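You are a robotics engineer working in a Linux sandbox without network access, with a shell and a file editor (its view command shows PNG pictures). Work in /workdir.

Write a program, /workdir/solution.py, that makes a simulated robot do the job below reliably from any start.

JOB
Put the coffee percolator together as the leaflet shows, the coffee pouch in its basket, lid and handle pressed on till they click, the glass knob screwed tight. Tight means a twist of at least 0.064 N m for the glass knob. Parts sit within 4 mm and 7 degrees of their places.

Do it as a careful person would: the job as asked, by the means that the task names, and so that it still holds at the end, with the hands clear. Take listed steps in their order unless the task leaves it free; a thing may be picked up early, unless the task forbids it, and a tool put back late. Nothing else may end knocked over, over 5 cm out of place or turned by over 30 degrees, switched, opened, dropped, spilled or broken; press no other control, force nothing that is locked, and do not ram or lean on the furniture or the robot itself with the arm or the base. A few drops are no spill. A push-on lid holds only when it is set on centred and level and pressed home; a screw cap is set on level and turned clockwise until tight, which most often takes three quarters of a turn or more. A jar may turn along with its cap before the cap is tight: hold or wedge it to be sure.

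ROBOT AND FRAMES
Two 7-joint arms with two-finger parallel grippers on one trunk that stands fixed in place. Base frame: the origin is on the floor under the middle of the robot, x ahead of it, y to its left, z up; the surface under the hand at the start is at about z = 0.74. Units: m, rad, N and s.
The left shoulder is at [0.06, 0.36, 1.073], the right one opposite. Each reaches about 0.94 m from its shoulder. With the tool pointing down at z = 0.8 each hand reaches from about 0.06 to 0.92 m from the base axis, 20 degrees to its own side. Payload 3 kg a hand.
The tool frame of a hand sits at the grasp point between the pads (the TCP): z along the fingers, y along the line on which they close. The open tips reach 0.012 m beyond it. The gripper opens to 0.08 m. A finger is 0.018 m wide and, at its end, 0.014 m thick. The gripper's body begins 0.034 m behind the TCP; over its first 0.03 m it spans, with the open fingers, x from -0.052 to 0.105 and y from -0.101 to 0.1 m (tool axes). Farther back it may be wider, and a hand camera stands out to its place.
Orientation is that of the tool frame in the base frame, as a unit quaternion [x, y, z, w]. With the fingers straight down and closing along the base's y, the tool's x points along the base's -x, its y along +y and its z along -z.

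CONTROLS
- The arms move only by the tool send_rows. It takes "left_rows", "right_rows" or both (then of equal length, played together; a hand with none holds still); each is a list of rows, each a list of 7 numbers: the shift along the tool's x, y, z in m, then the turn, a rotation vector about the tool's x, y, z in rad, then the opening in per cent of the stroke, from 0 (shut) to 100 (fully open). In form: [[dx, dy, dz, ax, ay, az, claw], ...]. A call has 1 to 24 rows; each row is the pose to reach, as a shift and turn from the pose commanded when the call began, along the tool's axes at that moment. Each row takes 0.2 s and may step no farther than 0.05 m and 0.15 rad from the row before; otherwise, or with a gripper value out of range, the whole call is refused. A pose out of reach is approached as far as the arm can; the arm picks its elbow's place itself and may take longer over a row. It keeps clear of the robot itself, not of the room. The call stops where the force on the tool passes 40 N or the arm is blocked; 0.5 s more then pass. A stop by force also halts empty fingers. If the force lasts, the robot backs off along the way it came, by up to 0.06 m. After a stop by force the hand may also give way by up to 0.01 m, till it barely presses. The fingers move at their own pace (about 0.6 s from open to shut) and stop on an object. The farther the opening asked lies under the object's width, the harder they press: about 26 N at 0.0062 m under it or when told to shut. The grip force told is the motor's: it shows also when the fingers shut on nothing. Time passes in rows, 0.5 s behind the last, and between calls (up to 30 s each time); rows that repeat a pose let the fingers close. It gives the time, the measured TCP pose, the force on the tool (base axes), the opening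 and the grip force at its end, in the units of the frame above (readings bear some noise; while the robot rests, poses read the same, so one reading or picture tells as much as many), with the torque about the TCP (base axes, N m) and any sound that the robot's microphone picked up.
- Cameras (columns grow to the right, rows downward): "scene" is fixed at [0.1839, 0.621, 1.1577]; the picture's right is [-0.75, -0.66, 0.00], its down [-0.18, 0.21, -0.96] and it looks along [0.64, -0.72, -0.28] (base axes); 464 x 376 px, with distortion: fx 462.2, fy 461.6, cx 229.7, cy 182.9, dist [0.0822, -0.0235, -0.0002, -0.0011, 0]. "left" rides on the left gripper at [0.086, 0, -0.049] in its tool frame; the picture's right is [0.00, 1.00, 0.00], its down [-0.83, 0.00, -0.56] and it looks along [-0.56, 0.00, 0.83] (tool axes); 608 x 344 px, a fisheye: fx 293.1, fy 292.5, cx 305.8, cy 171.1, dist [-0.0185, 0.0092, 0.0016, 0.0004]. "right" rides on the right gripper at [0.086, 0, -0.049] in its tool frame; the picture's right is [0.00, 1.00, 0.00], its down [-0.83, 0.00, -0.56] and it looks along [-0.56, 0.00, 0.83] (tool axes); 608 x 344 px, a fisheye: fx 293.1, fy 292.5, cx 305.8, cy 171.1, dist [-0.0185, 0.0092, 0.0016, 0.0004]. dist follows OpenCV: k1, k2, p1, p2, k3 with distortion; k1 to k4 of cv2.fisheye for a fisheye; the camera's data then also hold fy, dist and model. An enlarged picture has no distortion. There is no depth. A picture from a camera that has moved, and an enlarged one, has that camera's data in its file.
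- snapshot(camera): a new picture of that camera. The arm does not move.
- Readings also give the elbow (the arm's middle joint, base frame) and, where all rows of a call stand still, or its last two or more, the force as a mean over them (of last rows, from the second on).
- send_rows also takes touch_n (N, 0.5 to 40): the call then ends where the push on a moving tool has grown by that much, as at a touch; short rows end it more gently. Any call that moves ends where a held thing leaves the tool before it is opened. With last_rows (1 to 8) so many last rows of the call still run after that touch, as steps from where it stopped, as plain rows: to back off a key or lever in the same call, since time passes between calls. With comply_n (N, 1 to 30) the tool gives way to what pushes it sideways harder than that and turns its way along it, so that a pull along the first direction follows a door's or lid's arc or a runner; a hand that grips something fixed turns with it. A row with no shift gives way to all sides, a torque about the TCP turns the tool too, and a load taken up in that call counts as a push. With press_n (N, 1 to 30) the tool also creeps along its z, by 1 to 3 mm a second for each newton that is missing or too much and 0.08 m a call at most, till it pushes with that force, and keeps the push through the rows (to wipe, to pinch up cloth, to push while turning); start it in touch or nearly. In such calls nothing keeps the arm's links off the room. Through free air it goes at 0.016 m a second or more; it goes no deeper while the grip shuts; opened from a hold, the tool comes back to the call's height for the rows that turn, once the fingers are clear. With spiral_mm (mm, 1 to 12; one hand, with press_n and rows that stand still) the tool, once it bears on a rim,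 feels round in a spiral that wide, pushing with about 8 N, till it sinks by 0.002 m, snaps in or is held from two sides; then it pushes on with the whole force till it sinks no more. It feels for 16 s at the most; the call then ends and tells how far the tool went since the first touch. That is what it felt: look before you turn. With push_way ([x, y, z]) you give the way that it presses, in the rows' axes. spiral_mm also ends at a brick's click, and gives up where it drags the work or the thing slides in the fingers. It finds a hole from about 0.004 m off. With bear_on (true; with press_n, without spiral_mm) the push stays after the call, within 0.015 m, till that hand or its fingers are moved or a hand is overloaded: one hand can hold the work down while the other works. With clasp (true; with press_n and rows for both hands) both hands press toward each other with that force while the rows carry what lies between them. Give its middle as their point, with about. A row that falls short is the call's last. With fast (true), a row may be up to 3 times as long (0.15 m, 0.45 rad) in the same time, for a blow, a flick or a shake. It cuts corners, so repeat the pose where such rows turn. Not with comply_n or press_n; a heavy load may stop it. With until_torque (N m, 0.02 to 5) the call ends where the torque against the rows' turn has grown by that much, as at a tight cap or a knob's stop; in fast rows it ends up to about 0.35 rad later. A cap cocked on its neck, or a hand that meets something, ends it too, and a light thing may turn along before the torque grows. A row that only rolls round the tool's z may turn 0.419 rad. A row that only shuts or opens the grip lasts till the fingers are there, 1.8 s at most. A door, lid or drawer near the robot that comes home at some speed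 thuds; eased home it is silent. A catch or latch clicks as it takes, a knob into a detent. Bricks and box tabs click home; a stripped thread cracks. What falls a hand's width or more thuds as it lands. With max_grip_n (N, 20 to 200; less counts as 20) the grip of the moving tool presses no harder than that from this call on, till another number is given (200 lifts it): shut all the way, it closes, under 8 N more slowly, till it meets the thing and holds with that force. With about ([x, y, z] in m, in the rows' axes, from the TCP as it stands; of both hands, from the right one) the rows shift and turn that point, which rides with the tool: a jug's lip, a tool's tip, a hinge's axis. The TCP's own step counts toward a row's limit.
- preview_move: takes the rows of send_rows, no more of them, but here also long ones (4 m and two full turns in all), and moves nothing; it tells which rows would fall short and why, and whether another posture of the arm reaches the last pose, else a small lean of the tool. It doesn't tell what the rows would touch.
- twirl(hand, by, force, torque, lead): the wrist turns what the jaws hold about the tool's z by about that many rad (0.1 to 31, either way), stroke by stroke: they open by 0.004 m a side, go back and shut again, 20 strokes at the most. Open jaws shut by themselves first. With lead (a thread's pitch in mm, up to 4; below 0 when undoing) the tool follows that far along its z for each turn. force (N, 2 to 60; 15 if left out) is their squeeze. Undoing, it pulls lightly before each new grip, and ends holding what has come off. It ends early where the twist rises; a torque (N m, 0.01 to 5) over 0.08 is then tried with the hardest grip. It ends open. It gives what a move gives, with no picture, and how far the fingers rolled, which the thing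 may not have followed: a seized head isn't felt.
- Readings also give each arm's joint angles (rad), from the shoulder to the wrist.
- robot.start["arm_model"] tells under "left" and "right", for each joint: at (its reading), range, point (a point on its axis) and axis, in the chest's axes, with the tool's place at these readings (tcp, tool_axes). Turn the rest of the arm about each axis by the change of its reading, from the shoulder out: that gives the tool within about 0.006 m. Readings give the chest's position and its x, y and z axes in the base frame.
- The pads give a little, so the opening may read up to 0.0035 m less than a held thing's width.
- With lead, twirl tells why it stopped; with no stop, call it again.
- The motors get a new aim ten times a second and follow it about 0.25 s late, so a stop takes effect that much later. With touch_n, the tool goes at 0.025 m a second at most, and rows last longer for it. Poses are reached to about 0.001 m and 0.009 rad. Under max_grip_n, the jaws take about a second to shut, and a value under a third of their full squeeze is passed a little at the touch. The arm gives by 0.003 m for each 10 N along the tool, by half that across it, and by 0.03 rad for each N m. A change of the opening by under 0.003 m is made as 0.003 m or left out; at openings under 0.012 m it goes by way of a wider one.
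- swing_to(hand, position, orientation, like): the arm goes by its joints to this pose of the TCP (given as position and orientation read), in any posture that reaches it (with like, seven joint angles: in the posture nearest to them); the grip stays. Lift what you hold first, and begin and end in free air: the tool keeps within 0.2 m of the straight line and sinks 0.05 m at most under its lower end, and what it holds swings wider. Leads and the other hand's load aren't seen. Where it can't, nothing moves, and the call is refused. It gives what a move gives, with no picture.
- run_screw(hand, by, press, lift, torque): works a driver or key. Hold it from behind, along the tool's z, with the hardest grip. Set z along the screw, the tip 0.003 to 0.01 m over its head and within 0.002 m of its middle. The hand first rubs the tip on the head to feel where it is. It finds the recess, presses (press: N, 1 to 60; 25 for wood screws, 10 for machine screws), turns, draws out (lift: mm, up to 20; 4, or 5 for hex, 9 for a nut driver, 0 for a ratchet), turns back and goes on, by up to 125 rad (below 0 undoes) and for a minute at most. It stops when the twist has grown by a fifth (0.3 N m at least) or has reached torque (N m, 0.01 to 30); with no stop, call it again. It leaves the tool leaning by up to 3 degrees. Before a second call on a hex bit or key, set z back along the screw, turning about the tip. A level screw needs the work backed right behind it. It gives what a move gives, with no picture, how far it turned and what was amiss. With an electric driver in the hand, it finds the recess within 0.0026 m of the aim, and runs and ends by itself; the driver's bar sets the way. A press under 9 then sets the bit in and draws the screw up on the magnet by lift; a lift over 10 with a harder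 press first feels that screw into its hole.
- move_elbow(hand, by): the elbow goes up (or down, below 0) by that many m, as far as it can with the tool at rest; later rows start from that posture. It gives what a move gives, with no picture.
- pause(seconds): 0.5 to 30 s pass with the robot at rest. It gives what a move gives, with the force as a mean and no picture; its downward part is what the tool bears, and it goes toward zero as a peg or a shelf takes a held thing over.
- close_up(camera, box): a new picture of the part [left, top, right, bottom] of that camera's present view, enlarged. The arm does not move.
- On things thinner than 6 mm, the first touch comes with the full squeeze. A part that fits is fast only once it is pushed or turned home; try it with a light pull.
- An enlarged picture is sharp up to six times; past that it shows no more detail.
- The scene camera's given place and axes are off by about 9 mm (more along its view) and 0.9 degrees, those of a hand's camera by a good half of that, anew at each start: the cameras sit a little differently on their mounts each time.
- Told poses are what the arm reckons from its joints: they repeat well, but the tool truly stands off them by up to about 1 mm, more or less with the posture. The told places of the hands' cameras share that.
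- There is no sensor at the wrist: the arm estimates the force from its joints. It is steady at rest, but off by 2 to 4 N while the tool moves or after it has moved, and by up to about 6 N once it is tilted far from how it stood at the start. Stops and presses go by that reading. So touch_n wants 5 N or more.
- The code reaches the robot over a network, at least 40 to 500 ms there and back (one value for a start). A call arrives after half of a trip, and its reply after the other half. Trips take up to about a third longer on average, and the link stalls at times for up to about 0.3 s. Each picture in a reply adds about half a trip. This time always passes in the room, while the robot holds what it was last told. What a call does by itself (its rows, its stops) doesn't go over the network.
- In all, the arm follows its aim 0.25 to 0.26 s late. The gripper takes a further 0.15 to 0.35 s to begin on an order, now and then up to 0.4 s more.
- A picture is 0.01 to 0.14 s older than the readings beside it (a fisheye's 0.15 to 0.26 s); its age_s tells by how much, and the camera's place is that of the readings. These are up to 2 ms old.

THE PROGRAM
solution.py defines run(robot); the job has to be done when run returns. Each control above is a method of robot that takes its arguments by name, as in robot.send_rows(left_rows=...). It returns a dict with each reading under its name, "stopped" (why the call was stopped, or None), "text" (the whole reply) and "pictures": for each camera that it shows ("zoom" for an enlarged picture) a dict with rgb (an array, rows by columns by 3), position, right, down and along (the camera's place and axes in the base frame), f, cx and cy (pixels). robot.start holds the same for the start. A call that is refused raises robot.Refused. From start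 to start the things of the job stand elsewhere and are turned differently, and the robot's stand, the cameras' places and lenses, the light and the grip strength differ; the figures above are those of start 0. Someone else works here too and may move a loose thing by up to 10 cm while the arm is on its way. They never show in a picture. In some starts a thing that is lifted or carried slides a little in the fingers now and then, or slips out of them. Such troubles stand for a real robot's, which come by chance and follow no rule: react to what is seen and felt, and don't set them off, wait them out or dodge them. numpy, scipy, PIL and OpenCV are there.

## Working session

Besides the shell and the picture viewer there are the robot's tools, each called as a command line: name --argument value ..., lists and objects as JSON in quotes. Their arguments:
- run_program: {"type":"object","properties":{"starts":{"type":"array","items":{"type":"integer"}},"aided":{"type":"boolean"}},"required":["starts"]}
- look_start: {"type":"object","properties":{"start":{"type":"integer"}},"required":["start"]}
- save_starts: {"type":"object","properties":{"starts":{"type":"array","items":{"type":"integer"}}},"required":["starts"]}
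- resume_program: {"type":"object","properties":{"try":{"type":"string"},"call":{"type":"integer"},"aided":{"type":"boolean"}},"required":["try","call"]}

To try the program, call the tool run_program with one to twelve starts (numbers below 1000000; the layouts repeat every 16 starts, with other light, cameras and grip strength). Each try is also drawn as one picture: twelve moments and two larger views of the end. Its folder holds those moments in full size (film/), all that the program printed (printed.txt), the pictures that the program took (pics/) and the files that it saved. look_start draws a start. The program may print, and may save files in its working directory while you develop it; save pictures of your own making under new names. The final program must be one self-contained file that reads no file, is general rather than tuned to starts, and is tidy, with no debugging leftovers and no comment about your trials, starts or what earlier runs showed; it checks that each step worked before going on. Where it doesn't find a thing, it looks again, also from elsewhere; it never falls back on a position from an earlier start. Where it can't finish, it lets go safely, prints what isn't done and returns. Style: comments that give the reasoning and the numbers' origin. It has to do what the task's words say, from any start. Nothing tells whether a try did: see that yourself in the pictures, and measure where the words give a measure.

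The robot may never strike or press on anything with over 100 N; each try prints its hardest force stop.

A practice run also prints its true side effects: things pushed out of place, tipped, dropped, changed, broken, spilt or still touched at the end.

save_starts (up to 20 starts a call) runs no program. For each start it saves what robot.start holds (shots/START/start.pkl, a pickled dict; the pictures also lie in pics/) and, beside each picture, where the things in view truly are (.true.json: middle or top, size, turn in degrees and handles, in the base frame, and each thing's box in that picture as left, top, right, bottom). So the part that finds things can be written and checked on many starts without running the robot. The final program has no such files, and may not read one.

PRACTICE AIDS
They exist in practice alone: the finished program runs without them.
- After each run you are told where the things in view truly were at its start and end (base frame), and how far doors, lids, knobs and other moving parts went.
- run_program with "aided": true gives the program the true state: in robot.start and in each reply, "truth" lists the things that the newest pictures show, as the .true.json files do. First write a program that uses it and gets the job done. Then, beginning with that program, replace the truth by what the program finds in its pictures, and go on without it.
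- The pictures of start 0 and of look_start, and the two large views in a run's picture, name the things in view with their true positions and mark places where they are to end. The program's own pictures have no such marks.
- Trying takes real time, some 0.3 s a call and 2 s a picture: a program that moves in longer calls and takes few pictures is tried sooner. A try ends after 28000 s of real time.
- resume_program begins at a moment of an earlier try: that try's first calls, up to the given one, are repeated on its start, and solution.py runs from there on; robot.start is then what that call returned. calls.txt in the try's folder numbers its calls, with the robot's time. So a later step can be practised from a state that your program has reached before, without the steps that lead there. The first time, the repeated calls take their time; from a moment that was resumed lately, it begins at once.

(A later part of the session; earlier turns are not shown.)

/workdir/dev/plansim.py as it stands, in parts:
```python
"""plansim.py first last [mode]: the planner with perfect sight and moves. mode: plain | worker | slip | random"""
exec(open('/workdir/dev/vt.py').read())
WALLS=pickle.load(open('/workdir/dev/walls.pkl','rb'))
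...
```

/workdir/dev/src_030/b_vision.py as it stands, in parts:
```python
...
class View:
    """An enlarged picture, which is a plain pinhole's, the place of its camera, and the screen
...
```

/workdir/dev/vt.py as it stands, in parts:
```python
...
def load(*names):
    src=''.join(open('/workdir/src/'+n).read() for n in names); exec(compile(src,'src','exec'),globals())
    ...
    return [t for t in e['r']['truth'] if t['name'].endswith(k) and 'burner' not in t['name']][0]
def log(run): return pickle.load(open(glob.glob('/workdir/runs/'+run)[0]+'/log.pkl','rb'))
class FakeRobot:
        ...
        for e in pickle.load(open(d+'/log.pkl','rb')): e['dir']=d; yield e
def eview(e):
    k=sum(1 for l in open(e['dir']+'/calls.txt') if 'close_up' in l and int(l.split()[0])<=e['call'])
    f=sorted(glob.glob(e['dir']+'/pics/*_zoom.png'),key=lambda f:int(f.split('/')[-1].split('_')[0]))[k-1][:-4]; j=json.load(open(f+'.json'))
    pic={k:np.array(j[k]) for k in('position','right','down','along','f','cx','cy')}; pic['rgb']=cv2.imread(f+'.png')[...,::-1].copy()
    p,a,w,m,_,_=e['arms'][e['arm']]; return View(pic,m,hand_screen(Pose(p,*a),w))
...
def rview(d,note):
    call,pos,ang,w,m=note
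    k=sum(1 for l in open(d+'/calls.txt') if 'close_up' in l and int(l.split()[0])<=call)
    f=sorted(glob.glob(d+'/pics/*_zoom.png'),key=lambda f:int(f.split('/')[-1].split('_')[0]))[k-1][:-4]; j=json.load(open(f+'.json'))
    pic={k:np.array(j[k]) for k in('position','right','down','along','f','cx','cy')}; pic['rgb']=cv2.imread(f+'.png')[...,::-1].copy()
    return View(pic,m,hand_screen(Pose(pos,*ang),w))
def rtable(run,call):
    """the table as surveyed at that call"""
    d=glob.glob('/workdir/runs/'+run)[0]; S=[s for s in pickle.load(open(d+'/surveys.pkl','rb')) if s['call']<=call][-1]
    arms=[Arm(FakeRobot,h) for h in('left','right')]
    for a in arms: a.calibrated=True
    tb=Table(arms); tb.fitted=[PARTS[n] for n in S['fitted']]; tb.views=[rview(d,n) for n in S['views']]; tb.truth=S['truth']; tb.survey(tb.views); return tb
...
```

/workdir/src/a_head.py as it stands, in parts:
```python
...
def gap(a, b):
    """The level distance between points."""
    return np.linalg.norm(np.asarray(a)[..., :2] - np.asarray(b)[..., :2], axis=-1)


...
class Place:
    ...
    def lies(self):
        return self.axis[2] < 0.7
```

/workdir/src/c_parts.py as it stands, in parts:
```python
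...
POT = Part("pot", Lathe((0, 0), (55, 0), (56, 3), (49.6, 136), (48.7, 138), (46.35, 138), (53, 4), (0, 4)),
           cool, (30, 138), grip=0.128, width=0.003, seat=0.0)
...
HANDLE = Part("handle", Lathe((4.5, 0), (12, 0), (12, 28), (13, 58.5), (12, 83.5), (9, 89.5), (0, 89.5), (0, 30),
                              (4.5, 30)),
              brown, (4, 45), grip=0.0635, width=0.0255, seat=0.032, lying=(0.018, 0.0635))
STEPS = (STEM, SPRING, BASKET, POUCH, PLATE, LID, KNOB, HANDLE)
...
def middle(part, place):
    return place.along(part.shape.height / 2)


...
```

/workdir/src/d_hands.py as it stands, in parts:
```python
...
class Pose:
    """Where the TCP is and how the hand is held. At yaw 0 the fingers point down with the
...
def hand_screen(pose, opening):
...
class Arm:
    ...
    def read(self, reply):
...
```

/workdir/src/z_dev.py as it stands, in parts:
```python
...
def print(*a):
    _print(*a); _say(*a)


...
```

```bash
cd /workdir && python3 - <<'E'
s=open('dev/vt.py').read()
a="""    k=sum(1 for l in open(d+'/calls.txt') if 'close_up' in l and int(l.split()[0])<=call)
    f=sorted(glob.glob(d+'/pics/*_zoom.png'),key=lambda f:int(f.split('/')[-1].split('_')[0]))[k-1][:-4]; j=json.load(open(f+'.json'))
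    pic={k:np.array(j[k]) for k in('position','right','down','along','f','cx','cy')}; pic['rgb']=cv2.imread(f+'.png')[...,::-1].copy()
    return View(pic,m,hand_screen(Pose(pos,*ang),w))"""
b="""    C=[int(l.split()[0]) for l in open(d+'/calls.txt') if 'close_up' in l]
    F=sorted(glob.glob(d+'/pics/*_zoom.png'),key=lambda f:int(f.split('/')[-1].split('_')[0])); miss=len(C)-len(F)
    f=F[C.index(call+(C[miss] if miss else 0))-miss][:-4]; j=json.load(open(f+'.json'))
    pic={k:np.array(j[k]) for k in('position','right','down','along','f','cx','cy')}; pic['rgb']=cv2.imread(f+'.png')[...,::-1].copy()
    return View(pic,m,hand_screen(Pose(pos,*ang),w))"""
assert a in s; s=s.replace(a,b)
s+='''
def eview(e):
    p,a,w,m,_,_=e['arms'][e['arm']]; return rview(e['dir'],(e['call'],p,a,w,m))
'''
open('dev/vt.py','w').write(s)
E
cat > dev/svtest.py <<'E'
"""svtest.py pattern k n [max views]: run the survey on the saved view sets and compare with the truth"""
exec(open('/workdir/dev/vt.py').read())
k,n=int(sys.argv[2]),int(sys.argv[3]); most=int(sys.argv[4]) if len(sys.argv)>4 else 4
J=[(d,s) for pat in sys.argv[1].split(',') for d in sorted(glob.glob('/workdir/runs/'+pat)) for s in pickle.load(open(d+'/surveys.pkl','rb')) if len(s['views'])<=most]
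for d,s in J[k::n]:
    t0=time.time(); tb=rtable(d.split('/')[-1],s['call']); out=[]
    for p in (POT,*STEPS):
        t=[t for nm,t in s['truth'].items() if nm.endswith(p.name) and 'burner' not in nm]
        if p in tb.fitted or not t: continue
        if p not in tb.places: out.append(p.name+' MISSING'); continue
        q=tb.places[p]; e=gap(middle(p,q),t[0]['centre'])*1e3
        out.append('%s %.2f%s%s'%(p.name[:3],q.match,'L'*bool(q.lies() and p is not HANDLE),' !!!(%.3f,%.3f)'%tuple(middle(p,q)[:2]) if e>18 else ''))
    print(d.split('/')[-1].replace('start',''),s['call'],'%.0fs'%(time.time()-t0),' | '.join(out),flush=True)
E
(python3 dev/svtest.py '030*,034*' 0 2 > /tmp/v0.txt & python3 dev/svtest.py '030*,034*' 1 2 > /tmp/v1.txt; wait); sort /tmp/v0.txt /tmp/v1.txt > /tmp/before.txt; cat /tmp/before.txt
```

```text
030_32 125 5s pot 1.09 | spr 0.91 | bas 1.12 | pou 1.15 | pla 1.13 | lid 1.31 | kno 1.41 | han 1.24
030_32 17 6s pot 1.00 | ste 1.08 | spr 1.00 | bas 1.16 | pou 1.00 | pla 1.16 | lid 1.31 | kno 1.40 | han 1.12
030_32 408 3s pot 0.71 | han 1.13
030_32 439 3s pot 0.73 | han 1.12
030_32 485 3s pot 0.70 | han 1.09
030_32 542 3s pot 0.72 | han 1.02
030_32 78 6s pot 1.05 | ste 1.15 | spr 0.86 | bas 1.15 | pou 1.03 | pla 1.16 | lid 1.32 | kno 1.41 | han 1.25
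030_33 118 5s pot 1.06 | ste 1.15 | spr 0.73 | bas 1.18 | pou 1.01 | pla 1.34 | lid 1.31 | kno 1.41 | han 1.36
030_33 17 5s pot 0.91 | ste 1.11 | spr 0.77 | bas 1.14 | pou 1.07 | pla 1.34 | lid 1.18 | kno 1.39 | han 1.33
030_33 91 5s pot 1.05 | ste 1.13 | spr 0.83 | bas 1.18 | pou 0.98 | pla 1.35 | lid 1.30 | kno 1.39 | han 1.36
030_34 17 5s pot 0.87 | ste 1.13 | spr 1.05 | bas 1.02 | pou 0.83 | pla 1.27 | lid 1.38 | kno 1.23 | han 1.06
030_34 90 5s pot 1.03 | ste 1.09 | spr 1.11 | bas 1.07 | pou 0.70 | pla 1.31 | lid 1.47 | kno 1.27 | han 1.45
030_35 144 4s pot 0.96 | spr 0.81 | bas 1.24 | pou 1.07 | pla 1.31 | lid 1.46 | kno 1.47 | han 0.91
030_35 17 5s pot 0.77 | ste 0.90 | spr 0.85 | bas 0.74 | pou 1.16 | pla 1.28 | lid 1.45 | kno 1.47 | han 0.73
030_35 93 5s pot 0.98 | ste 1.14 | spr 0.85 | bas 1.26 | pou 1.07 | pla 1.28 | lid 1.44 | kno 1.47 | han 0.96
030_36 17 6s pot 0.83 | ste 0.92 | spr 0.80 | bas 0.80 | pou 0.79 | pla 1.25 | lid 1.46 | kno 0.78 | han 0.57
030_36 88 5s pot 1.04 | ste 1.00 | spr 0.88 | bas 1.01 | pou 0.87 | pla 1.24 | lid 1.44 | kno 0.67 | han 0.61
030_37 17 5s pot 0.88 | ste 1.03 | spr 0.91 | bas 1.09 | pou 0.95 | pla 1.34 | lid 1.41 | kno 1.42 | han 1.25
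030_37 88 5s pot 0.97 | ste 1.11 | spr 1.02 | bas 0.97 | pou 0.99 | pla 1.35 | lid 1.42 | kno 1.47 | han 1.23
030_39 104 5s pot 0.99 | ste 0.88 | spr 0.82 | bas 1.00 | pou 0.77 | pla 1.30 | lid 1.39 | kno 1.19 | han 1.15
030_39 166 5s pot 0.91 | spr 0.80 | bas 1.07 | pou 0.77 | pla 1.29 | lid 1.39 | kno 1.23 | han 1.17
030_39 17 5s pot 0.73 | ste 0.72 | spr 0.83 | bas 0.80 | pou 0.88 | pla 1.32 | lid 1.40 | kno 1.20 | han 0.93
030_39 471 3s pot 0.71 | han 0.84
030_40 135 5s pot 0.86 | spr 0.99 | bas 0.75 | pou 1.03 | pla 1.30 | lid 1.43 | kno 1.08 | han 1.10
030_40 18 5s pot 0.84 | ste 0.96 | spr 1.14 | bas 0.75 | pou 0.94 | pla 1.30 | lid 1.42 | kno 1.07 | han 1.12
030_40 79 5s pot 0.89 | ste 0.98 | spr 1.08 | bas 0.69 | pou 0.98 | pla 1.29 | lid 1.43 | kno 1.05 | han 1.05
030_41 17 5s pot 0.80 | ste 0.96 | spr 0.87 | bas 1.05 | pou 0.94 | pla 1.21 | lid 1.44 | kno 1.31 | han 1.12
030_41 378 3s pot 0.75 | han 1.15
030_41 420 3s pot 0.74 | han 1.13
030_41 460 3s pot 0.75 | han 1.22
030_41 92 5s pot 1.12 | ste 1.09 | spr 0.97 | bas 0.95 | pou 0.87 | pla 1.26 | lid 1.38 | kno 1.42 | han 1.06
030_43 127 5s pot 1.06 | ste 1.09 | spr 0.93 | bas 1.09 | pou 0.90 | pla 1.21 | lid 1.40 | kno 1.40 | han 1.10
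030_43 17 5s pot 0.86 | ste 0.99 | spr 0.93 | bas 1.06 | pou 0.84 | pla 1.27 | lid 1.45 | kno 1.45 | han 1.26
030_43 210 5s pot 1.07 | bas 1.20 | pou 0.89 | pla 1.22 | lid 1.38 | kno 1.35 | han 1.07
030_43 261 4s pot 0.94 | pou 0.77 | pla 1.28 | lid 1.39 | kno 1.35 | han 1.11
030_43 89 5s pot 1.06 | ste 1.08 | spr 0.83 | bas 1.11 | pou 0.86 | pla 1.27 | lid 1.40 | kno 1.37 | han 1.06
030_45 17 5s pot 0.98 | ste 1.11 | spr 0.82 | bas 1.23 | pou 1.05 | pla 1.28 | lid 1.47 | kno 1.16 | han 0.99
030_45 367 3s pot 0.71 | han 1.01
030_45 90 5s pot 1.02 | ste 1.08 | spr 0.83 | bas 1.25 | pou 1.03 | pla 1.30 | lid 1.47 | kno 1.16 | han 0.97
030_47 110 5s pot 0.99 | ste 1.13 | spr 0.84 | bas 1.07 | pou 0.84 | pla 1.30 | lid 1.36 | kno 1.41 | han 0.89
030_47 17 5s pot 1.00 | ste 1.12 | spr 0.92 | bas 0.93 | pou 0.72 | pla 1.33 | lid 1.41 | kno 1.42 | han 1.02
030_47 411 3s pot 0.74 | han 1.12
030_47 59 5s pot 0.79 | ste 1.08 | spr 0.78 | bas 0.95 | pou 0.73 | pla 1.31 | lid 0.55 | kno 1.42 | han 1.00
034_34 122 8s pot 1.03 | stem MISSING | spr 1.19 | bas 1.05 | pou 0.81 | pla 1.30 | lid 1.46 | kno 1.24 | han 1.36
034_34 190 8s pot 1.03 | ste 0.34L !!!(0.922,-0.194) | spr 1.09 | bas 1.05 | pou 0.84 | pla 1.31 | lid 1.46 | kno 1.25 | han 1.35
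034_34 20 5s pot 1.02 | ste 1.03 | spr 1.20 | bas 1.03 | pou 0.85 | pla 1.30 | lid 1.45 | kno 1.26 | han 1.36
034_34 261 8s pot 1.01 | stem MISSING | spr 1.15 | bas 1.01 | pou 0.90 | pla 1.29 | lid 1.45 | kno 1.24 | han 1.35
034_34 371 8s pot 1.03 | ste 0.35L !!!(0.918,-0.188) | spr 1.16 | bas 1.02 | pou 0.85 | pla 1.29 | lid 1.44 | kno 1.28 | han 1.35
034_34 482 5s pot 1.01 | spr 1.07 | bas 1.04 | pou 0.88 | pla 1.28 | lid 1.45 | kno 1.25 | han 1.36
034_34 540 6s pot 1.00 | spr 0.92L | bas 1.05 | pou 0.84 | pla 1.29 | lid 1.45 | kno 1.25 | han 1.36
034_34 59 8s pot 1.05 | stem MISSING | spr 1.03 | bas 1.04 | pou 0.83 | pla 1.28 | lid 1.42 | kno 1.35 | han 1.32
034_34 596 6s pot 1.03 | spr 0.77L | bas 1.07 | pou 0.80 | pla 1.27 | lid 1.42 | kno 1.35 | han 1.25
```

```bash
cd /workdir && wc -l src/*.py && cat src/a_head.py src/b_vision.py
```

```text
  105 src/a_head.py
  281 src/b_vision.py
  155 src/c_parts.py
  270 src/d_hands.py
  324 src/e_table.py
  553 src/f_job.py
  144 src/z_dev.py
 1832 total
"""Put the coffee percolator together.

The leaflet's order is: stem into the well of the pot, then spring, basket, pouch and spreader
plate down the stem, lid pressed on, knob screwed into the lid, handle pressed onto its pin.

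Every part is round, so each is described by its cross-section and found by laying the edges of
that shape over the pictures of the hand cameras. Each part is measured three times: on the
table to grip it, in the fingers to aim it, and in its place to check it.

Units are m, rad and N in the base frame, except where a table says mm.
"""
from copy import copy
from dataclasses import dataclass, replace
from functools import cached_property, lru_cache
from itertools import product

import cv2
import numpy as np
from scipy.optimize import least_squares
from scipy.spatial.transform import Rotation

MM = 0.001
TABLE = 0.74  # height of the table top, from the task
UP = np.array([0.0, 0.0, 1.0])
SKIN = 5 * MM  # spacing of the points that stand for a surface when room is checked


def unit(v):
    return v / (np.linalg.norm(v, axis=-1, keepdims=True) + 1e-12)


def turn(vector):
    """The matrix of a rotation vector."""
    return Rotation.from_rotvec(vector).as_matrix()


def heading(angle):
    """The level unit vector at this angle from the base's x."""
    return np.array([np.cos(angle), np.sin(angle), 0.0])


def sloping(angle, slope):
    return np.cos(slope) * heading(angle) + np.sin(slope) * UP


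def bearing(v):
    return float(np.arctan2(v[1], v[0]))


def wrap(angle):
    return (angle + np.pi) % (2 * np.pi) - np.pi


def gap(a, b):
    """The level distance between points."""
    return np.linalg.norm(np.asarray(a)[..., :2] - np.asarray(b)[..., :2], axis=-1)


def at_height(point, z):
    return np.array([point[0], point[1], z])


def square_to(axis):
    """Two unit vectors that make a right-handed frame with the axis."""
    first = unit(np.cross(np.eye(3)[np.argmin(np.abs(axis))], axis))
    return first, np.cross(axis, first)


def ring(radius, height, count):
    return np.array([radius * heading(2 * np.pi * k / count) + height * UP for k in range(count)])


def grid(spans, step):
    """Shifts in steps over a box with these half sizes."""
    lines = [np.arange(-round(span / step), round(span / step) + 1) * step for span in spans]
    return np.stack(np.meshgrid(*lines, indexing="ij"), axis=-1).reshape(-1, len(spans))


# The part of the table's plane that the hands can reach, in steps of 3 mm.
TABLE_SPOTS = np.array([0.74, -0.12, TABLE]) + grid((0.24, 0.58, 0), 3 * MM)


@dataclass(frozen=True)
class Place:
    """Where a round part is: the middle of its foot, the way its axis points, and how well
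    that matched the picture (0 to 1)."""
    foot: np.ndarray
    axis: np.ndarray
    match: float = 0.0

    def frame(self):
        return np.column_stack([*square_to(self.axis), self.axis])

    def along(self, distance):
        return self.foot + distance * self.axis

    def moved(self, shift):
        return replace(self, foot=self.foot + shift)

    def turned(self, spin, about):
        return replace(self, foot=about + turn(spin * UP) @ (self.foot - about), axis=turn(spin * UP) @ self.axis)

    def lies(self):
        return self.axis[2] < 0.7


# ---------------------------------------------------------------------------------- shapes


class Lathe:
    """A solid of revolution, given by its cross-section: (radius, height) in mm, out along the
    bottom, up the outside, in over the top and down the bore. Flutes, coils or folds take the
    true edges up to rough mm from it."""

    CELL = 0.25 * MM

    def __init__(self, *section, rough=0.3):
        self.section, self.rough = np.array(section, float) * MM, rough * MM
        self.radius, self.height = self.section.max(axis=0)
        solid = np.zeros((int(self.height / self.CELL) + 5, int(self.radius / self.CELL) + 5), np.uint8)
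        cv2.fillPoly(solid, [np.round(self.section / self.CELL + [0, 2]).astype(np.int32)], 1)
        # Shaved by a cell, so that a point on the surface doesn't hide itself.
        self.solid = cv2.erode(solid, np.ones((3, 3), np.uint8)) > 0
        self.sides = np.roll(self.section, -1, axis=0) - self.section
        self.normals = unit(self.sides[:, ::-1] * [1, -1])
        outline = np.vstack([np.linspace(corner, corner + side, int(np.linalg.norm(side) / SKIN) + 1, endpoint=False)
                             for corner, side in zip(self.section, self.sides)])
        self.skin = np.vstack([ring(r, z, int(2 * np.pi * r / SKIN) + 1) for r, z in outline])

    def hides(self, place, points, eye):
        """Which of the points this solid hides from the eye."""
        frame = place.frame()
        start = (points - place.foot) @ frame
        way = unit(eye - points) @ frame
        # Each ray is followed through the ball round the solid.
        ball = np.hypot(self.radius, self.height / 2)
        entry = np.maximum(0.7 * MM, ((self.height / 2 * UP - start) * way).sum(axis=1) - ball)
        steps = entry[:, None] + np.arange(0, 2 * ball, 0.8 * MM)
        x, y, z = (start[:, k, None] + way[:, k, None] * steps for k in range(3))
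        rows = np.clip(z / self.CELL + 2.5, 0, self.solid.shape[0] - 1).astype(int)
        columns = np.minimum(np.hypot(x, y) / self.CELL + 0.5, self.solid.shape[1] - 1).astype(int)
        return self.solid[rows, columns].any(axis=1)

    def surface(self, place):
        return place.foot + self.skin @ place.frame().T

    def screen(self, place):
        return lambda points, eye: self.hides(place, points, eye)

    def edges(self, place, eye, spacing):
        """Points on the edges that show from the eye, and the edges' directions there."""
        frame = place.frame()
        ex, ey, ez = (eye - place.foot) @ frame
        out, toward = np.hypot(ex, ey) + 1e-9, np.arctan2(ey, ex)
        points, ways = [], []
        for k, (r, z) in enumerate(self.section):
            before, after = self.normals[k - 1], self.normals[k]
            if r > 0 and before[0] * after[1] > before[1] * after[0]:
                # A corner that stands out of the section is a circle. A sharp one always shows
                # as an edge, a blunt one only where the surface turns away from the eye.
                count = max(12, int(2 * np.pi * r / spacing))
                angle = toward + (np.arange(count) + 0.5) * 2 * np.pi / count
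                sight = np.column_stack([out * np.cos(angle - toward) - r, np.full(count, ez - z)])
                first, second = sight @ before > 0, sight @ after > 0
                angle = angle[(first | second) if before @ after < 0.6 else (first != second)]
                points.append(np.column_stack([r * np.cos(angle), r * np.sin(angle), 0 * angle + z]))
                ways.append(np.column_stack([-np.sin(angle), np.cos(angle), 0 * angle]))
            if after[0] > 0.05:
                # An outward side is a cone, whose outline is two straight lines.
                cosine = (r - after[1] * (ez - z) / after[0]) / out
                count = int(np.linalg.norm(self.sides[k]) / spacing + 0.5)
                if abs(cosine) < 1 and count:
                    line = self.section[k] + (np.arange(count)[:, None] + 0.5) / count * self.sides[k]
                    for angle in toward + np.array([-1, 1]) * np.arccos(cosine):
                        plane = np.array([heading(angle), UP])
                        points.append(line @ plane)
                        ways.append(np.tile(unit(self.sides[k]) @ plane, (count, 1)))
        points, ways = place.foot + np.vstack(points) @ frame.T, np.vstack(ways) @ frame.T
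        shown = ~self.hides(place, points, eye)
        return points[shown], ways[shown]


# -------------------------------------------------------------------------------- pictures


def sample(image, pixels):
    """The image's values at these pixels; zero outside it."""
    shape = pixels.shape[:-1]
    flat = np.clip(pixels.reshape(-1, 2), -9, 9999).astype(np.float32)
    # OpenCV's remap takes fewer than 32768 points a row.
    padded = np.vstack([flat, np.zeros((-len(flat) % 256 + 256, 2), np.float32)]).reshape(-1, 256, 2)
    values = cv2.remap(image, padded, None, cv2.INTER_LINEAR)
    return values.reshape(-1, *image.shape[2:])[:len(flat)].reshape(shape + image.shape[2:])


def disc(radius):
    return cv2.getStructuringElement(cv2.MORPH_ELLIPSE, (2 * round(radius) + 1,) * 2)


class View:
    """An enlarged picture, which is a plain pinhole's, the place of its camera, and the screen
    that its own hand makes. A screen tells which of some points it hides from an eye."""

    # A step in the logarithm of the light of this much a pixel counts as half an edge. The
    # wood's grain and the soft shadows stay well under it.
    EDGE = 0.03

    def __init__(self, picture, mount, hand):
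        self.picture, self.hand, self.focal = picture, hand, picture["f"]
        self.centre = np.array([picture["cx"], picture["cy"]])
        self.remount(mount)
        # With logarithms, an edge counts as much in the dark pot as in the sun.
        self.light = np.log(cv2.GaussianBlur(picture["rgb"].astype(np.float32), (0, 0), 0.8) + 10)
        dx, dy = (cv2.Sobel(self.light, -1, k, 1 - k, scale=1 / 8) for k in (1, 0))
        self.slopes = np.dstack([(dx * dx).mean(2), (dx * dy).mean(2), (dy * dy).mean(2)])
        self.fields = {}

    def remount(self, mount):
        """Correct the camera's told place by a shift and a turn along its own axes."""
        told = np.array([self.picture[k] for k in ("right", "down", "along")])
        self.eye = self.picture["position"] + mount[:3] @ told
        self.axes = turn(mount[3:]).T @ told

    def pixels(self, points):
        local = (points - self.eye) @ self.axes.T
        return self.centre + self.focal * local[..., :2] / np.maximum(local[..., 2:], 1e-3)

    def pixel_size(self, point):
        return max((point - self.eye) @ self.axes[2], 0.03) / self.focal

    def shows(self, points):
        pixels = self.pixels(points)
        inside = ((pixels > 2) & (pixels < np.array(self.light.shape[1::-1]) - 3)).all(axis=-1)
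        return inside & ~self.hand(points, self.eye)

    @cached_property
    def colours(self):
        """Each pixel's brightness, warmth (red over blue) and redness (red over green), as
        logarithms less the table's. That takes out the light and the camera's colour cast.
        Brightness is taken against the pixels round about, which takes out the shadows too."""
        red, green, blue = cv2.split(self.light)
        light = (red + green + blue) / 3
        around = cv2.medianBlur((light * 40).astype(np.uint8), 91) / np.float32(40)
        table = self.pixels(TABLE_SPOTS[self.shows(TABLE_SPOTS)])
        return [plane - np.median(sample(plane, table)) for plane in (light - around, red - blue, red - green)]

    def silhouette(self, skin):
        """A mask of the pixels that a thing with this skin covers."""
        mask = np.zeros(self.light.shape[:2], np.float32)
        x, y = np.round(self.pixels(skin)).astype(int).T
        inside = (x >= 0) & (y >= 0) & (x < mask.shape[1]) & (y < mask.shape[0])
        mask[y[inside], x[inside]] = 1
        return cv2.erode(cv2.dilate(mask, disc(12)), disc(10))

    def across(self, points, ways):
        """In the picture, the unit normals of edges that run these ways."""
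        run = unit(self.pixels(points + MM * ways) - self.pixels(points))
        return run[:, ::-1] * [1, -1]

    def field(self, blur):
        """Each pixel's edge as a vector at twice its angle and at most 1 long, smeared over
        about blur pixels. Along a line it adds up; on dots and noise it cancels."""
        blur = max(1, round(blur))
        if blur not in self.fields:
            xx, xy, yy = cv2.split(self.slopes)
            field = np.dstack([xx - yy, 2 * xy]) / (xx + yy + self.EDGE ** 2)[..., None]
            field = cv2.GaussianBlur(field, (0, 0), blur) * np.hypot(1, blur / 1.5)
            self.fields[blur] = field / np.maximum(1, np.linalg.norm(field, axis=2, keepdims=True))
        return self.fields[blur]

    def support(self, points, ways, shifts, step):
        """For each shift of these edges, how well the picture bears them out (0 to 1)."""
        nx, ny = self.across(points, ways).T
        field = self.field(0.5 * step / self.pixel_size(points.mean(axis=0)))
        found = sample(field, self.pixels(points + shifts[:, None]))
        return (found[..., 0] * (nx * nx - ny * ny) + found[..., 1] * 2 * nx * ny).mean(axis=1)

    def nearest_edges(self, points, ways, reach):
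        """For each point, the best edge of its direction within reach pixels: where it is, its
        normal, and its strength (0 for none)."""
        pixels, normals = self.pixels(points), self.across(points, ways)
        offsets = np.arange(-np.ceil(reach) - 1, np.ceil(reach) + 1.5)
        xx, xy, yy = np.moveaxis(sample(self.slopes, pixels[:, None] + offsets[:, None] * normals[:, None]), 2, 0)
        nx, ny = normals[:, :1], normals[:, 1:]
        energy = np.maximum(xx * nx * nx + 2 * xy * nx * ny + yy * ny * ny, 0)
        strength = energy / (energy + self.EDGE ** 2) * (energy > 0.8 * (xx + yy))
        left, middle, right = (np.sqrt(energy[:, k:len(offsets) - 2 + k]) for k in range(3))
        peak = (middle >= left) & (middle > right)
        offsets = offsets[1:-1] + peak * 0.5 * (right - left) / np.where(peak, 2 * middle - left - right, 1)
        strength = strength[:, 1:-1] * peak
        pick = np.arange(len(points)), np.argmax(strength * np.exp(-(offsets / reach) ** 2), axis=1)
        return pixels + offsets[pick][:, None] * normals, normals, strength[pick]


def visible_edges(view, shape, place, spacing, screens):
    points, ways = shape.edges(place, view.eye, spacing)
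    shown = view.shows(points)
    for screen in screens:
        shown &= ~screen(points, view.eye)
    return points[shown], ways[shown]


def fit(views, shape, place, slack, lean=0.0, screens=(), reach=2 * MM):
    """Move the shape from a place that is right within about reach till its edges lie on those
    in the views. slack (x, y, z) and lean tell how far it can truly be off in each way; zero
    holds it. The result's match is the share of its edges that were found."""
    slack = np.array([*slack, lean, lean]) + 1e-9
    first, sideways = place, np.array(square_to(place.axis))
    middle = first.along(shape.height / 2)

    def moved(change):
        spin = turn(change[3:] @ sideways)
        return lambda points: middle + change[:3] + (points - middle) @ spin.T

    change, match = np.zeros(5), 0.0
    for share in (1, 0.7, 0.5, 0.3, 0.15, 0, 0):
        rows, misses, hits = [np.diag(1 / slack)], [-change / slack], []
        for view in views:
            size = view.pixel_size(middle)
            points, ways = visible_edges(view, shape, place, 5 * size, screens)
            if len(points) < 12:
                continue
            span = max(1.8, max(share * reach, 1.5 * shape.rough) / size)
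            found, normals, strength = view.nearest_edges(points, ways, span)
            miss = ((found - view.pixels(points)) * normals).sum(axis=1)
            # Neighbouring points share their errors, so each counts as good to 2 pixels only.
            weight = np.sqrt(strength / (1 + (miss / (0.4 * span)) ** 2)) / 2
            slopes = [((view.pixels(moved(nudge)(points)) - view.pixels(points)) * normals).sum(axis=1) / 1e-5
                      for nudge in 1e-5 * np.eye(5)]
            rows.append(np.column_stack(slopes) * weight[:, None])
            misses.append(miss * weight)
            hits.append(np.sqrt(strength) * (np.abs(miss) < max(1.0, shape.rough / size)))
        if not hits:
            return replace(first, match=0.0)
        change = change + slack * np.linalg.lstsq(np.vstack(rows) * slack, np.concatenate(misses), rcond=None)[0]
        place = Place(moved(change)(first.foot), turn(change[3:] @ sideways) @ first.axis)
        match = float(np.concatenate(hits).mean())
    return replace(place, match=match)


def locate(views, shape, place, spans, lean=0.0, screens=()):
    """Find the shape within spans (x, y, z) of the place: try a grid of shifts, a finer one
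    round each of the best few, and fit from there. Several are followed up because the two
    edges of a thin wall are easily taken for each other."""
    spacing = (shape.radius + shape.height) / 20
    edges = [(view, *visible_edges(view, shape, place, spacing, screens)) for view in views]

    def scores(shifts, step):
        return sum((view.support(points, ways, shifts, step) for view, points, ways in edges if len(points)),
                   np.zeros(len(shifts)))

    step = max(1.2 * MM, max(spans) / 10)
    coarse = grid(spans, step)
    fine = grid(np.minimum(spans, step), step / 3)
    remaining, results = scores(coarse, step), []
    while len(results) < 4 and remaining.max() > -1:
        shift = coarse[np.argmax(remaining)]
        remaining[np.linalg.norm(coarse - shift, axis=1) < 1.9 * step] = -1
        shift = shift + fine[np.argmax(scores(shift + fine, step / 3))]
        results.append(fit(views, shape, place.moved(shift), spans, lean, screens,
                           reach=step / 2 + lean * (shape.radius + shape.height / 2)))
    return max(results, key=lambda result: result.match)


def calibrate(views, shape, place, screens):
    """The camera's error on its mount, and the place of a shape that it saw from all sides: only
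    with the right mount do the views agree on that place. Also gives how far they still differ."""
    mount, spans = np.zeros(6), (0.015, 0.015, 0.01)
    top = shape.height * UP
    for _ in range(3):
        seen = []
        for view in views:
            view.remount(mount)
            found = locate([view], shape, place, spans, screens=screens)
            seen.append(view.axes @ (found.foot + top - view.eye))

        def misses(guess):
            for view in views:
                view.remount(guess[:6])
            apart = [view.eye + point @ view.axes - top - at_height(guess[6:], TABLE) for view, point in zip(views, seen)]
            # A view is good to about 0.3 mm; the task puts the mount's error at 5 mm and 0.009 rad.
            return np.concatenate([np.ravel(apart) / (0.3 * MM), guess[:3] / (5 * MM), guess[3:6] / 0.009])

        best = least_squares(misses, [*mount, *place.foot[:2]], x_scale=MM, loss="soft_l1")
        mount, place, spans = best.x[:6], Place(at_height(best.x[6:], TABLE), UP), (3 * MM,) * 3
    return mount, place, np.abs(best.fun[:-6]).max() * 0.3 * MM
```

```bash
cd /workdir && cat src/c_parts.py
```

```text
# ----------------------------------------------------------------------------------- parts


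# Colours as View.colours gives them; the limits lie about halfway between part and table.
def blue(light, warmth, redness):
    return warmth < -0.9


def cool(light, warmth, redness):
    return warmth < -0.16


def pale(light, warmth, redness):
    return (warmth < -0.16) & (warmth > -0.9) & (light > -0.8)


def dark(light, warmth, redness):
    return (light < -0.4) & (warmth < 0) & (warmth > -0.9)


def brown(light, warmth, redness):
    return (light < -0.3) & (redness > -0.03)


@dataclass(frozen=True, eq=False)
class Part:
    """Lengths are measured on the parts."""
    name: str
    shape: Lathe
    colour: object  # tells its colour from the table's ...
    face: tuple     # ... on this circle (radius and height in mm)
    grip: float     # height of the TCP over its foot: low enough to hold, with the tips clear
    width: float    # across that grip
    seat: float     # height of its foot over the pot's once it is in place
    lying: tuple = ()  # if it can lie on its side: the slope of its axis then, and its grip


POT = Part("pot", Lathe((0, 0), (55, 0), (56, 3), (49.6, 136), (48.7, 138), (46.35, 138), (53, 4), (0, 4)),
           cool, (30, 138), grip=0.128, width=0.003, seat=0.0)
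STEM = Part("stem", Lathe((0, 0), (25.3, 0), (26, 3.3), (4, 18.3), (4, 59), (8.7, 59), (9, 62.3), (4, 62.3), (4, 141),
                          (2.9, 142), (0, 142)),
            pale, (16, 10), grip=0.132, width=0.008, seat=0.004, lying=(-0.158, 0.08))
SPRING = Part("spring", Lathe((5.9, 0.7), (7.9, 0.7), (7.9, 17), (5.9, 17), rough=0.7),
              dark, (4, 11), grip=0.014, width=0.016, seat=0.066, lying=(0.0, 0.0085))
BASKET = Part("basket", Lathe((4.5, 0), (39.2, 0), (40.8, 1.7), (42.5, 40), (40.4, 40), (39, 2), (7, 2), (7, 33),
                              (6.3, 34), (4.5, 34)),
              pale, (24, 38), grip=0.032, width=0.014, seat=0.084)
POUCH = Part("pouch", Lathe((9, 0), (25.3, 0), (30.4, 9), (30.2, 13), (26, 26), (11.6, 26), (8.5, 21), rough=1.0),
             pale, (18, 26), grip=0.017, width=0.059, seat=0.087)
PLATE = Part("plate", Lathe((4.5, 0), (43.4, 0), (43.5, 2), (8, 2), (8, 15.3), (7.3, 16), (4.5, 16)),
             pale, (28, 2), grip=0.017, width=0.016, seat=0.124)
LID = Part("lid", Lathe((43.8, 0), (45.2, 0), (45.8, 7), (49.9, 7), (50, 9), (48.8, 9.6), (16, 20), (16, 32),
                        (10.8, 32), (10.8, 16), (44, 7)),
           blue, (33, 15), grip=0.034, width=0.032, seat=0.131)
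KNOB = Part("knob", Lathe((0, 0), (10, 0), (10, 6.7), (16, 6.7), (16.4, 18.5), (14.5, 27), (8, 32), (0, 33), rough=0.8),
            pale, (7, 24), grip=0.021, width=0.032, seat=0.157, lying=(0.0, 0.016))
HANDLE = Part("handle", Lathe((4.5, 0), (12, 0), (12, 28), (13, 58.5), (12, 83.5), (9, 89.5), (0, 89.5), (0, 30),
                              (4.5, 30)),
              brown, (4, 45), grip=0.0635, width=0.0255, seat=0.032, lying=(0.018, 0.0635))
STEPS = (STEM, SPRING, BASKET, POUCH, PLATE, LID, KNOB, HANDLE)
# These are too small or too uneven for their size in a picture to tell how far off they are.
ROUGH = (SPRING, POUCH, KNOB)

RIM = ring(POT.shape.radius, POT.shape.height, 12)
# The handle's pin stands this far out from the pot's axis, on a bracket opposite the spout.
PIN, PIN_OUT = Lathe((0, 0), (4, 0), (4, 29), (3, 30), (0, 30)), 0.086
# Spout, bracket and pin as tubes: distance out toward the pin, height and radius, in mm.
TUBES = (((-52, 52, 9), (-73, 69, 8), (-76, 108, 7), (-93, 130, 5)),
         ((54, 31, 8), (94, 31, 8)),
         ((86, 35, 4), (86, 62, 4)))


def tubes(pot, yaw):
    """Points along the pot's tubes when the pin faces this way, with direction and radius."""
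    plane, rows = np.array([heading(yaw), UP]), []
    for tube in TUBES:
        for first, last in zip(tube, tube[1:]):
            line = np.linspace(first, last, 8) * MM
            way = unit(line[1, :2] - line[0, :2]) @ plane
            rows.append(np.column_stack([pot.foot + line[:, :2] @ plane, np.tile(way, (8, 1)), line[:, 2]]))
    return np.split(np.vstack(rows), [3, 6], axis=1)


def pot_yaw(views, pot):
    """The way the pot's pin faces: where the outlines of its tubes meet the most edges."""
    def score(view, yaw):
        centres, ways, radii = tubes(pot, yaw)
        sideways = radii * unit(np.cross(ways, view.eye - centres))
        points, ways = np.vstack([centres - sideways, centres + sideways]), np.vstack([ways, ways])
        shown = view.shows(points) & ~POT.shape.hides(pot, points, view.eye)
        if not shown.any():
            return 0.0
        return shown.sum() * view.support(points[shown], ways[shown], np.zeros((1, 3)), 3 * MM)[0]

    return max(np.radians(np.arange(-180, 180, 2)), key=lambda yaw: sum(score(view, yaw) for view in views))


def middle(part, place):
    return place.along(part.shape.height / 2)


def at_rest(part, place):
    """The measured place, put down on the table. Only the stem is long enough to lie at any
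    slope, with its tip propped on something."""
    if not place.lies():
        return Place(at_height(place.foot, TABLE), UP, place.match)
    axis = place.axis if part is STEM else sloping(bearing(place.axis), part.lying[0])
    place = Place(middle(part, place) - axis * part.shape.height / 2, axis, place.match)
    return place.moved((TABLE - part.shape.surface(place)[:, 2].min()) * UP)


def resting_places(part, fallen):
    """The ways the part is laid out or, once fallen, can rest, with its middle over the origin."""
    axes = [UP] if part is not HANDLE or fallen else []
    if part is HANDLE or fallen and part.lying:
        axes += [sloping(angle, part.lying[0]) for angle in np.radians(np.arange(0, 360, 10))]
    return [at_rest(part, Place(-axis * part.shape.height / 2, axis)).moved(-TABLE * UP) for axis in axes]


def sightings(view, covered, part, spots, fallen):
    """The likeliest places of the part among these spots of the table, in one wide view. The
    pixels that other parts cover, and the shadows at their edges, are left out."""
    member = part.colour(*view.colours) * (1 - cv2.dilate(covered, disc(3)))
    circle = ring(*np.array(part.face) * MM, 10)
    if part is HANDLE:
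        circle += np.outer(np.linspace(-35, 35, len(circle)) * MM, UP)
    near = cv2.dilate(member, np.ones((5, 5)))
    peaks = []
    for rest in resting_places(part, fallen):
        face = rest.foot + circle @ rest.frame().T
        likely = spots[sample(near, view.pixels(spots + face[4])) > 0.5]
        likely = likely[view.shows(likely + face[4])]
        share = sample(member, view.pixels(likely[:, None] + face)).mean(axis=1)
        likely, share = likely[share > 0.55], share[share > 0.55]
        # Within a tile of 5 cm the same edges show, so they are worked out once for it.
        tiles = np.floor(likely[:, :2] / 0.05) @ [1000, 1]
        for tile in np.unique(tiles):
            inside = tiles == tile
            centre = likely[inside].mean(axis=0)
            points, ways = part.shape.edges(rest.moved(centre), view.eye, (part.shape.radius + part.shape.height) / 14)
            scores = share[inside] * view.support(points, ways, likely[inside] - centre, 3 * MM)
            best = scores.argmax()
            peaks.append((scores[best], share[inside][best], rest.moved(likely[inside][best])))
    found = []
    for _, share, place in sorted(peaks, key=lambda peak: -peak[0]):
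        if all(gap(place.foot, other.foot) > 0.015 for other in found):
            lean = 0.15 * place.lies()
            place = fit([view], part.shape, place, (5 * MM, 5 * MM, 4 * MM), lean, reach=3 * MM + lean * part.shape.height / 2)
            points, _ = part.shape.edges(place, view.eye, 3 * MM)
            found.append(replace(place, match=place.match * share * view.shows(points).mean()))
            if len(found) == 5:
                break
    return found
```

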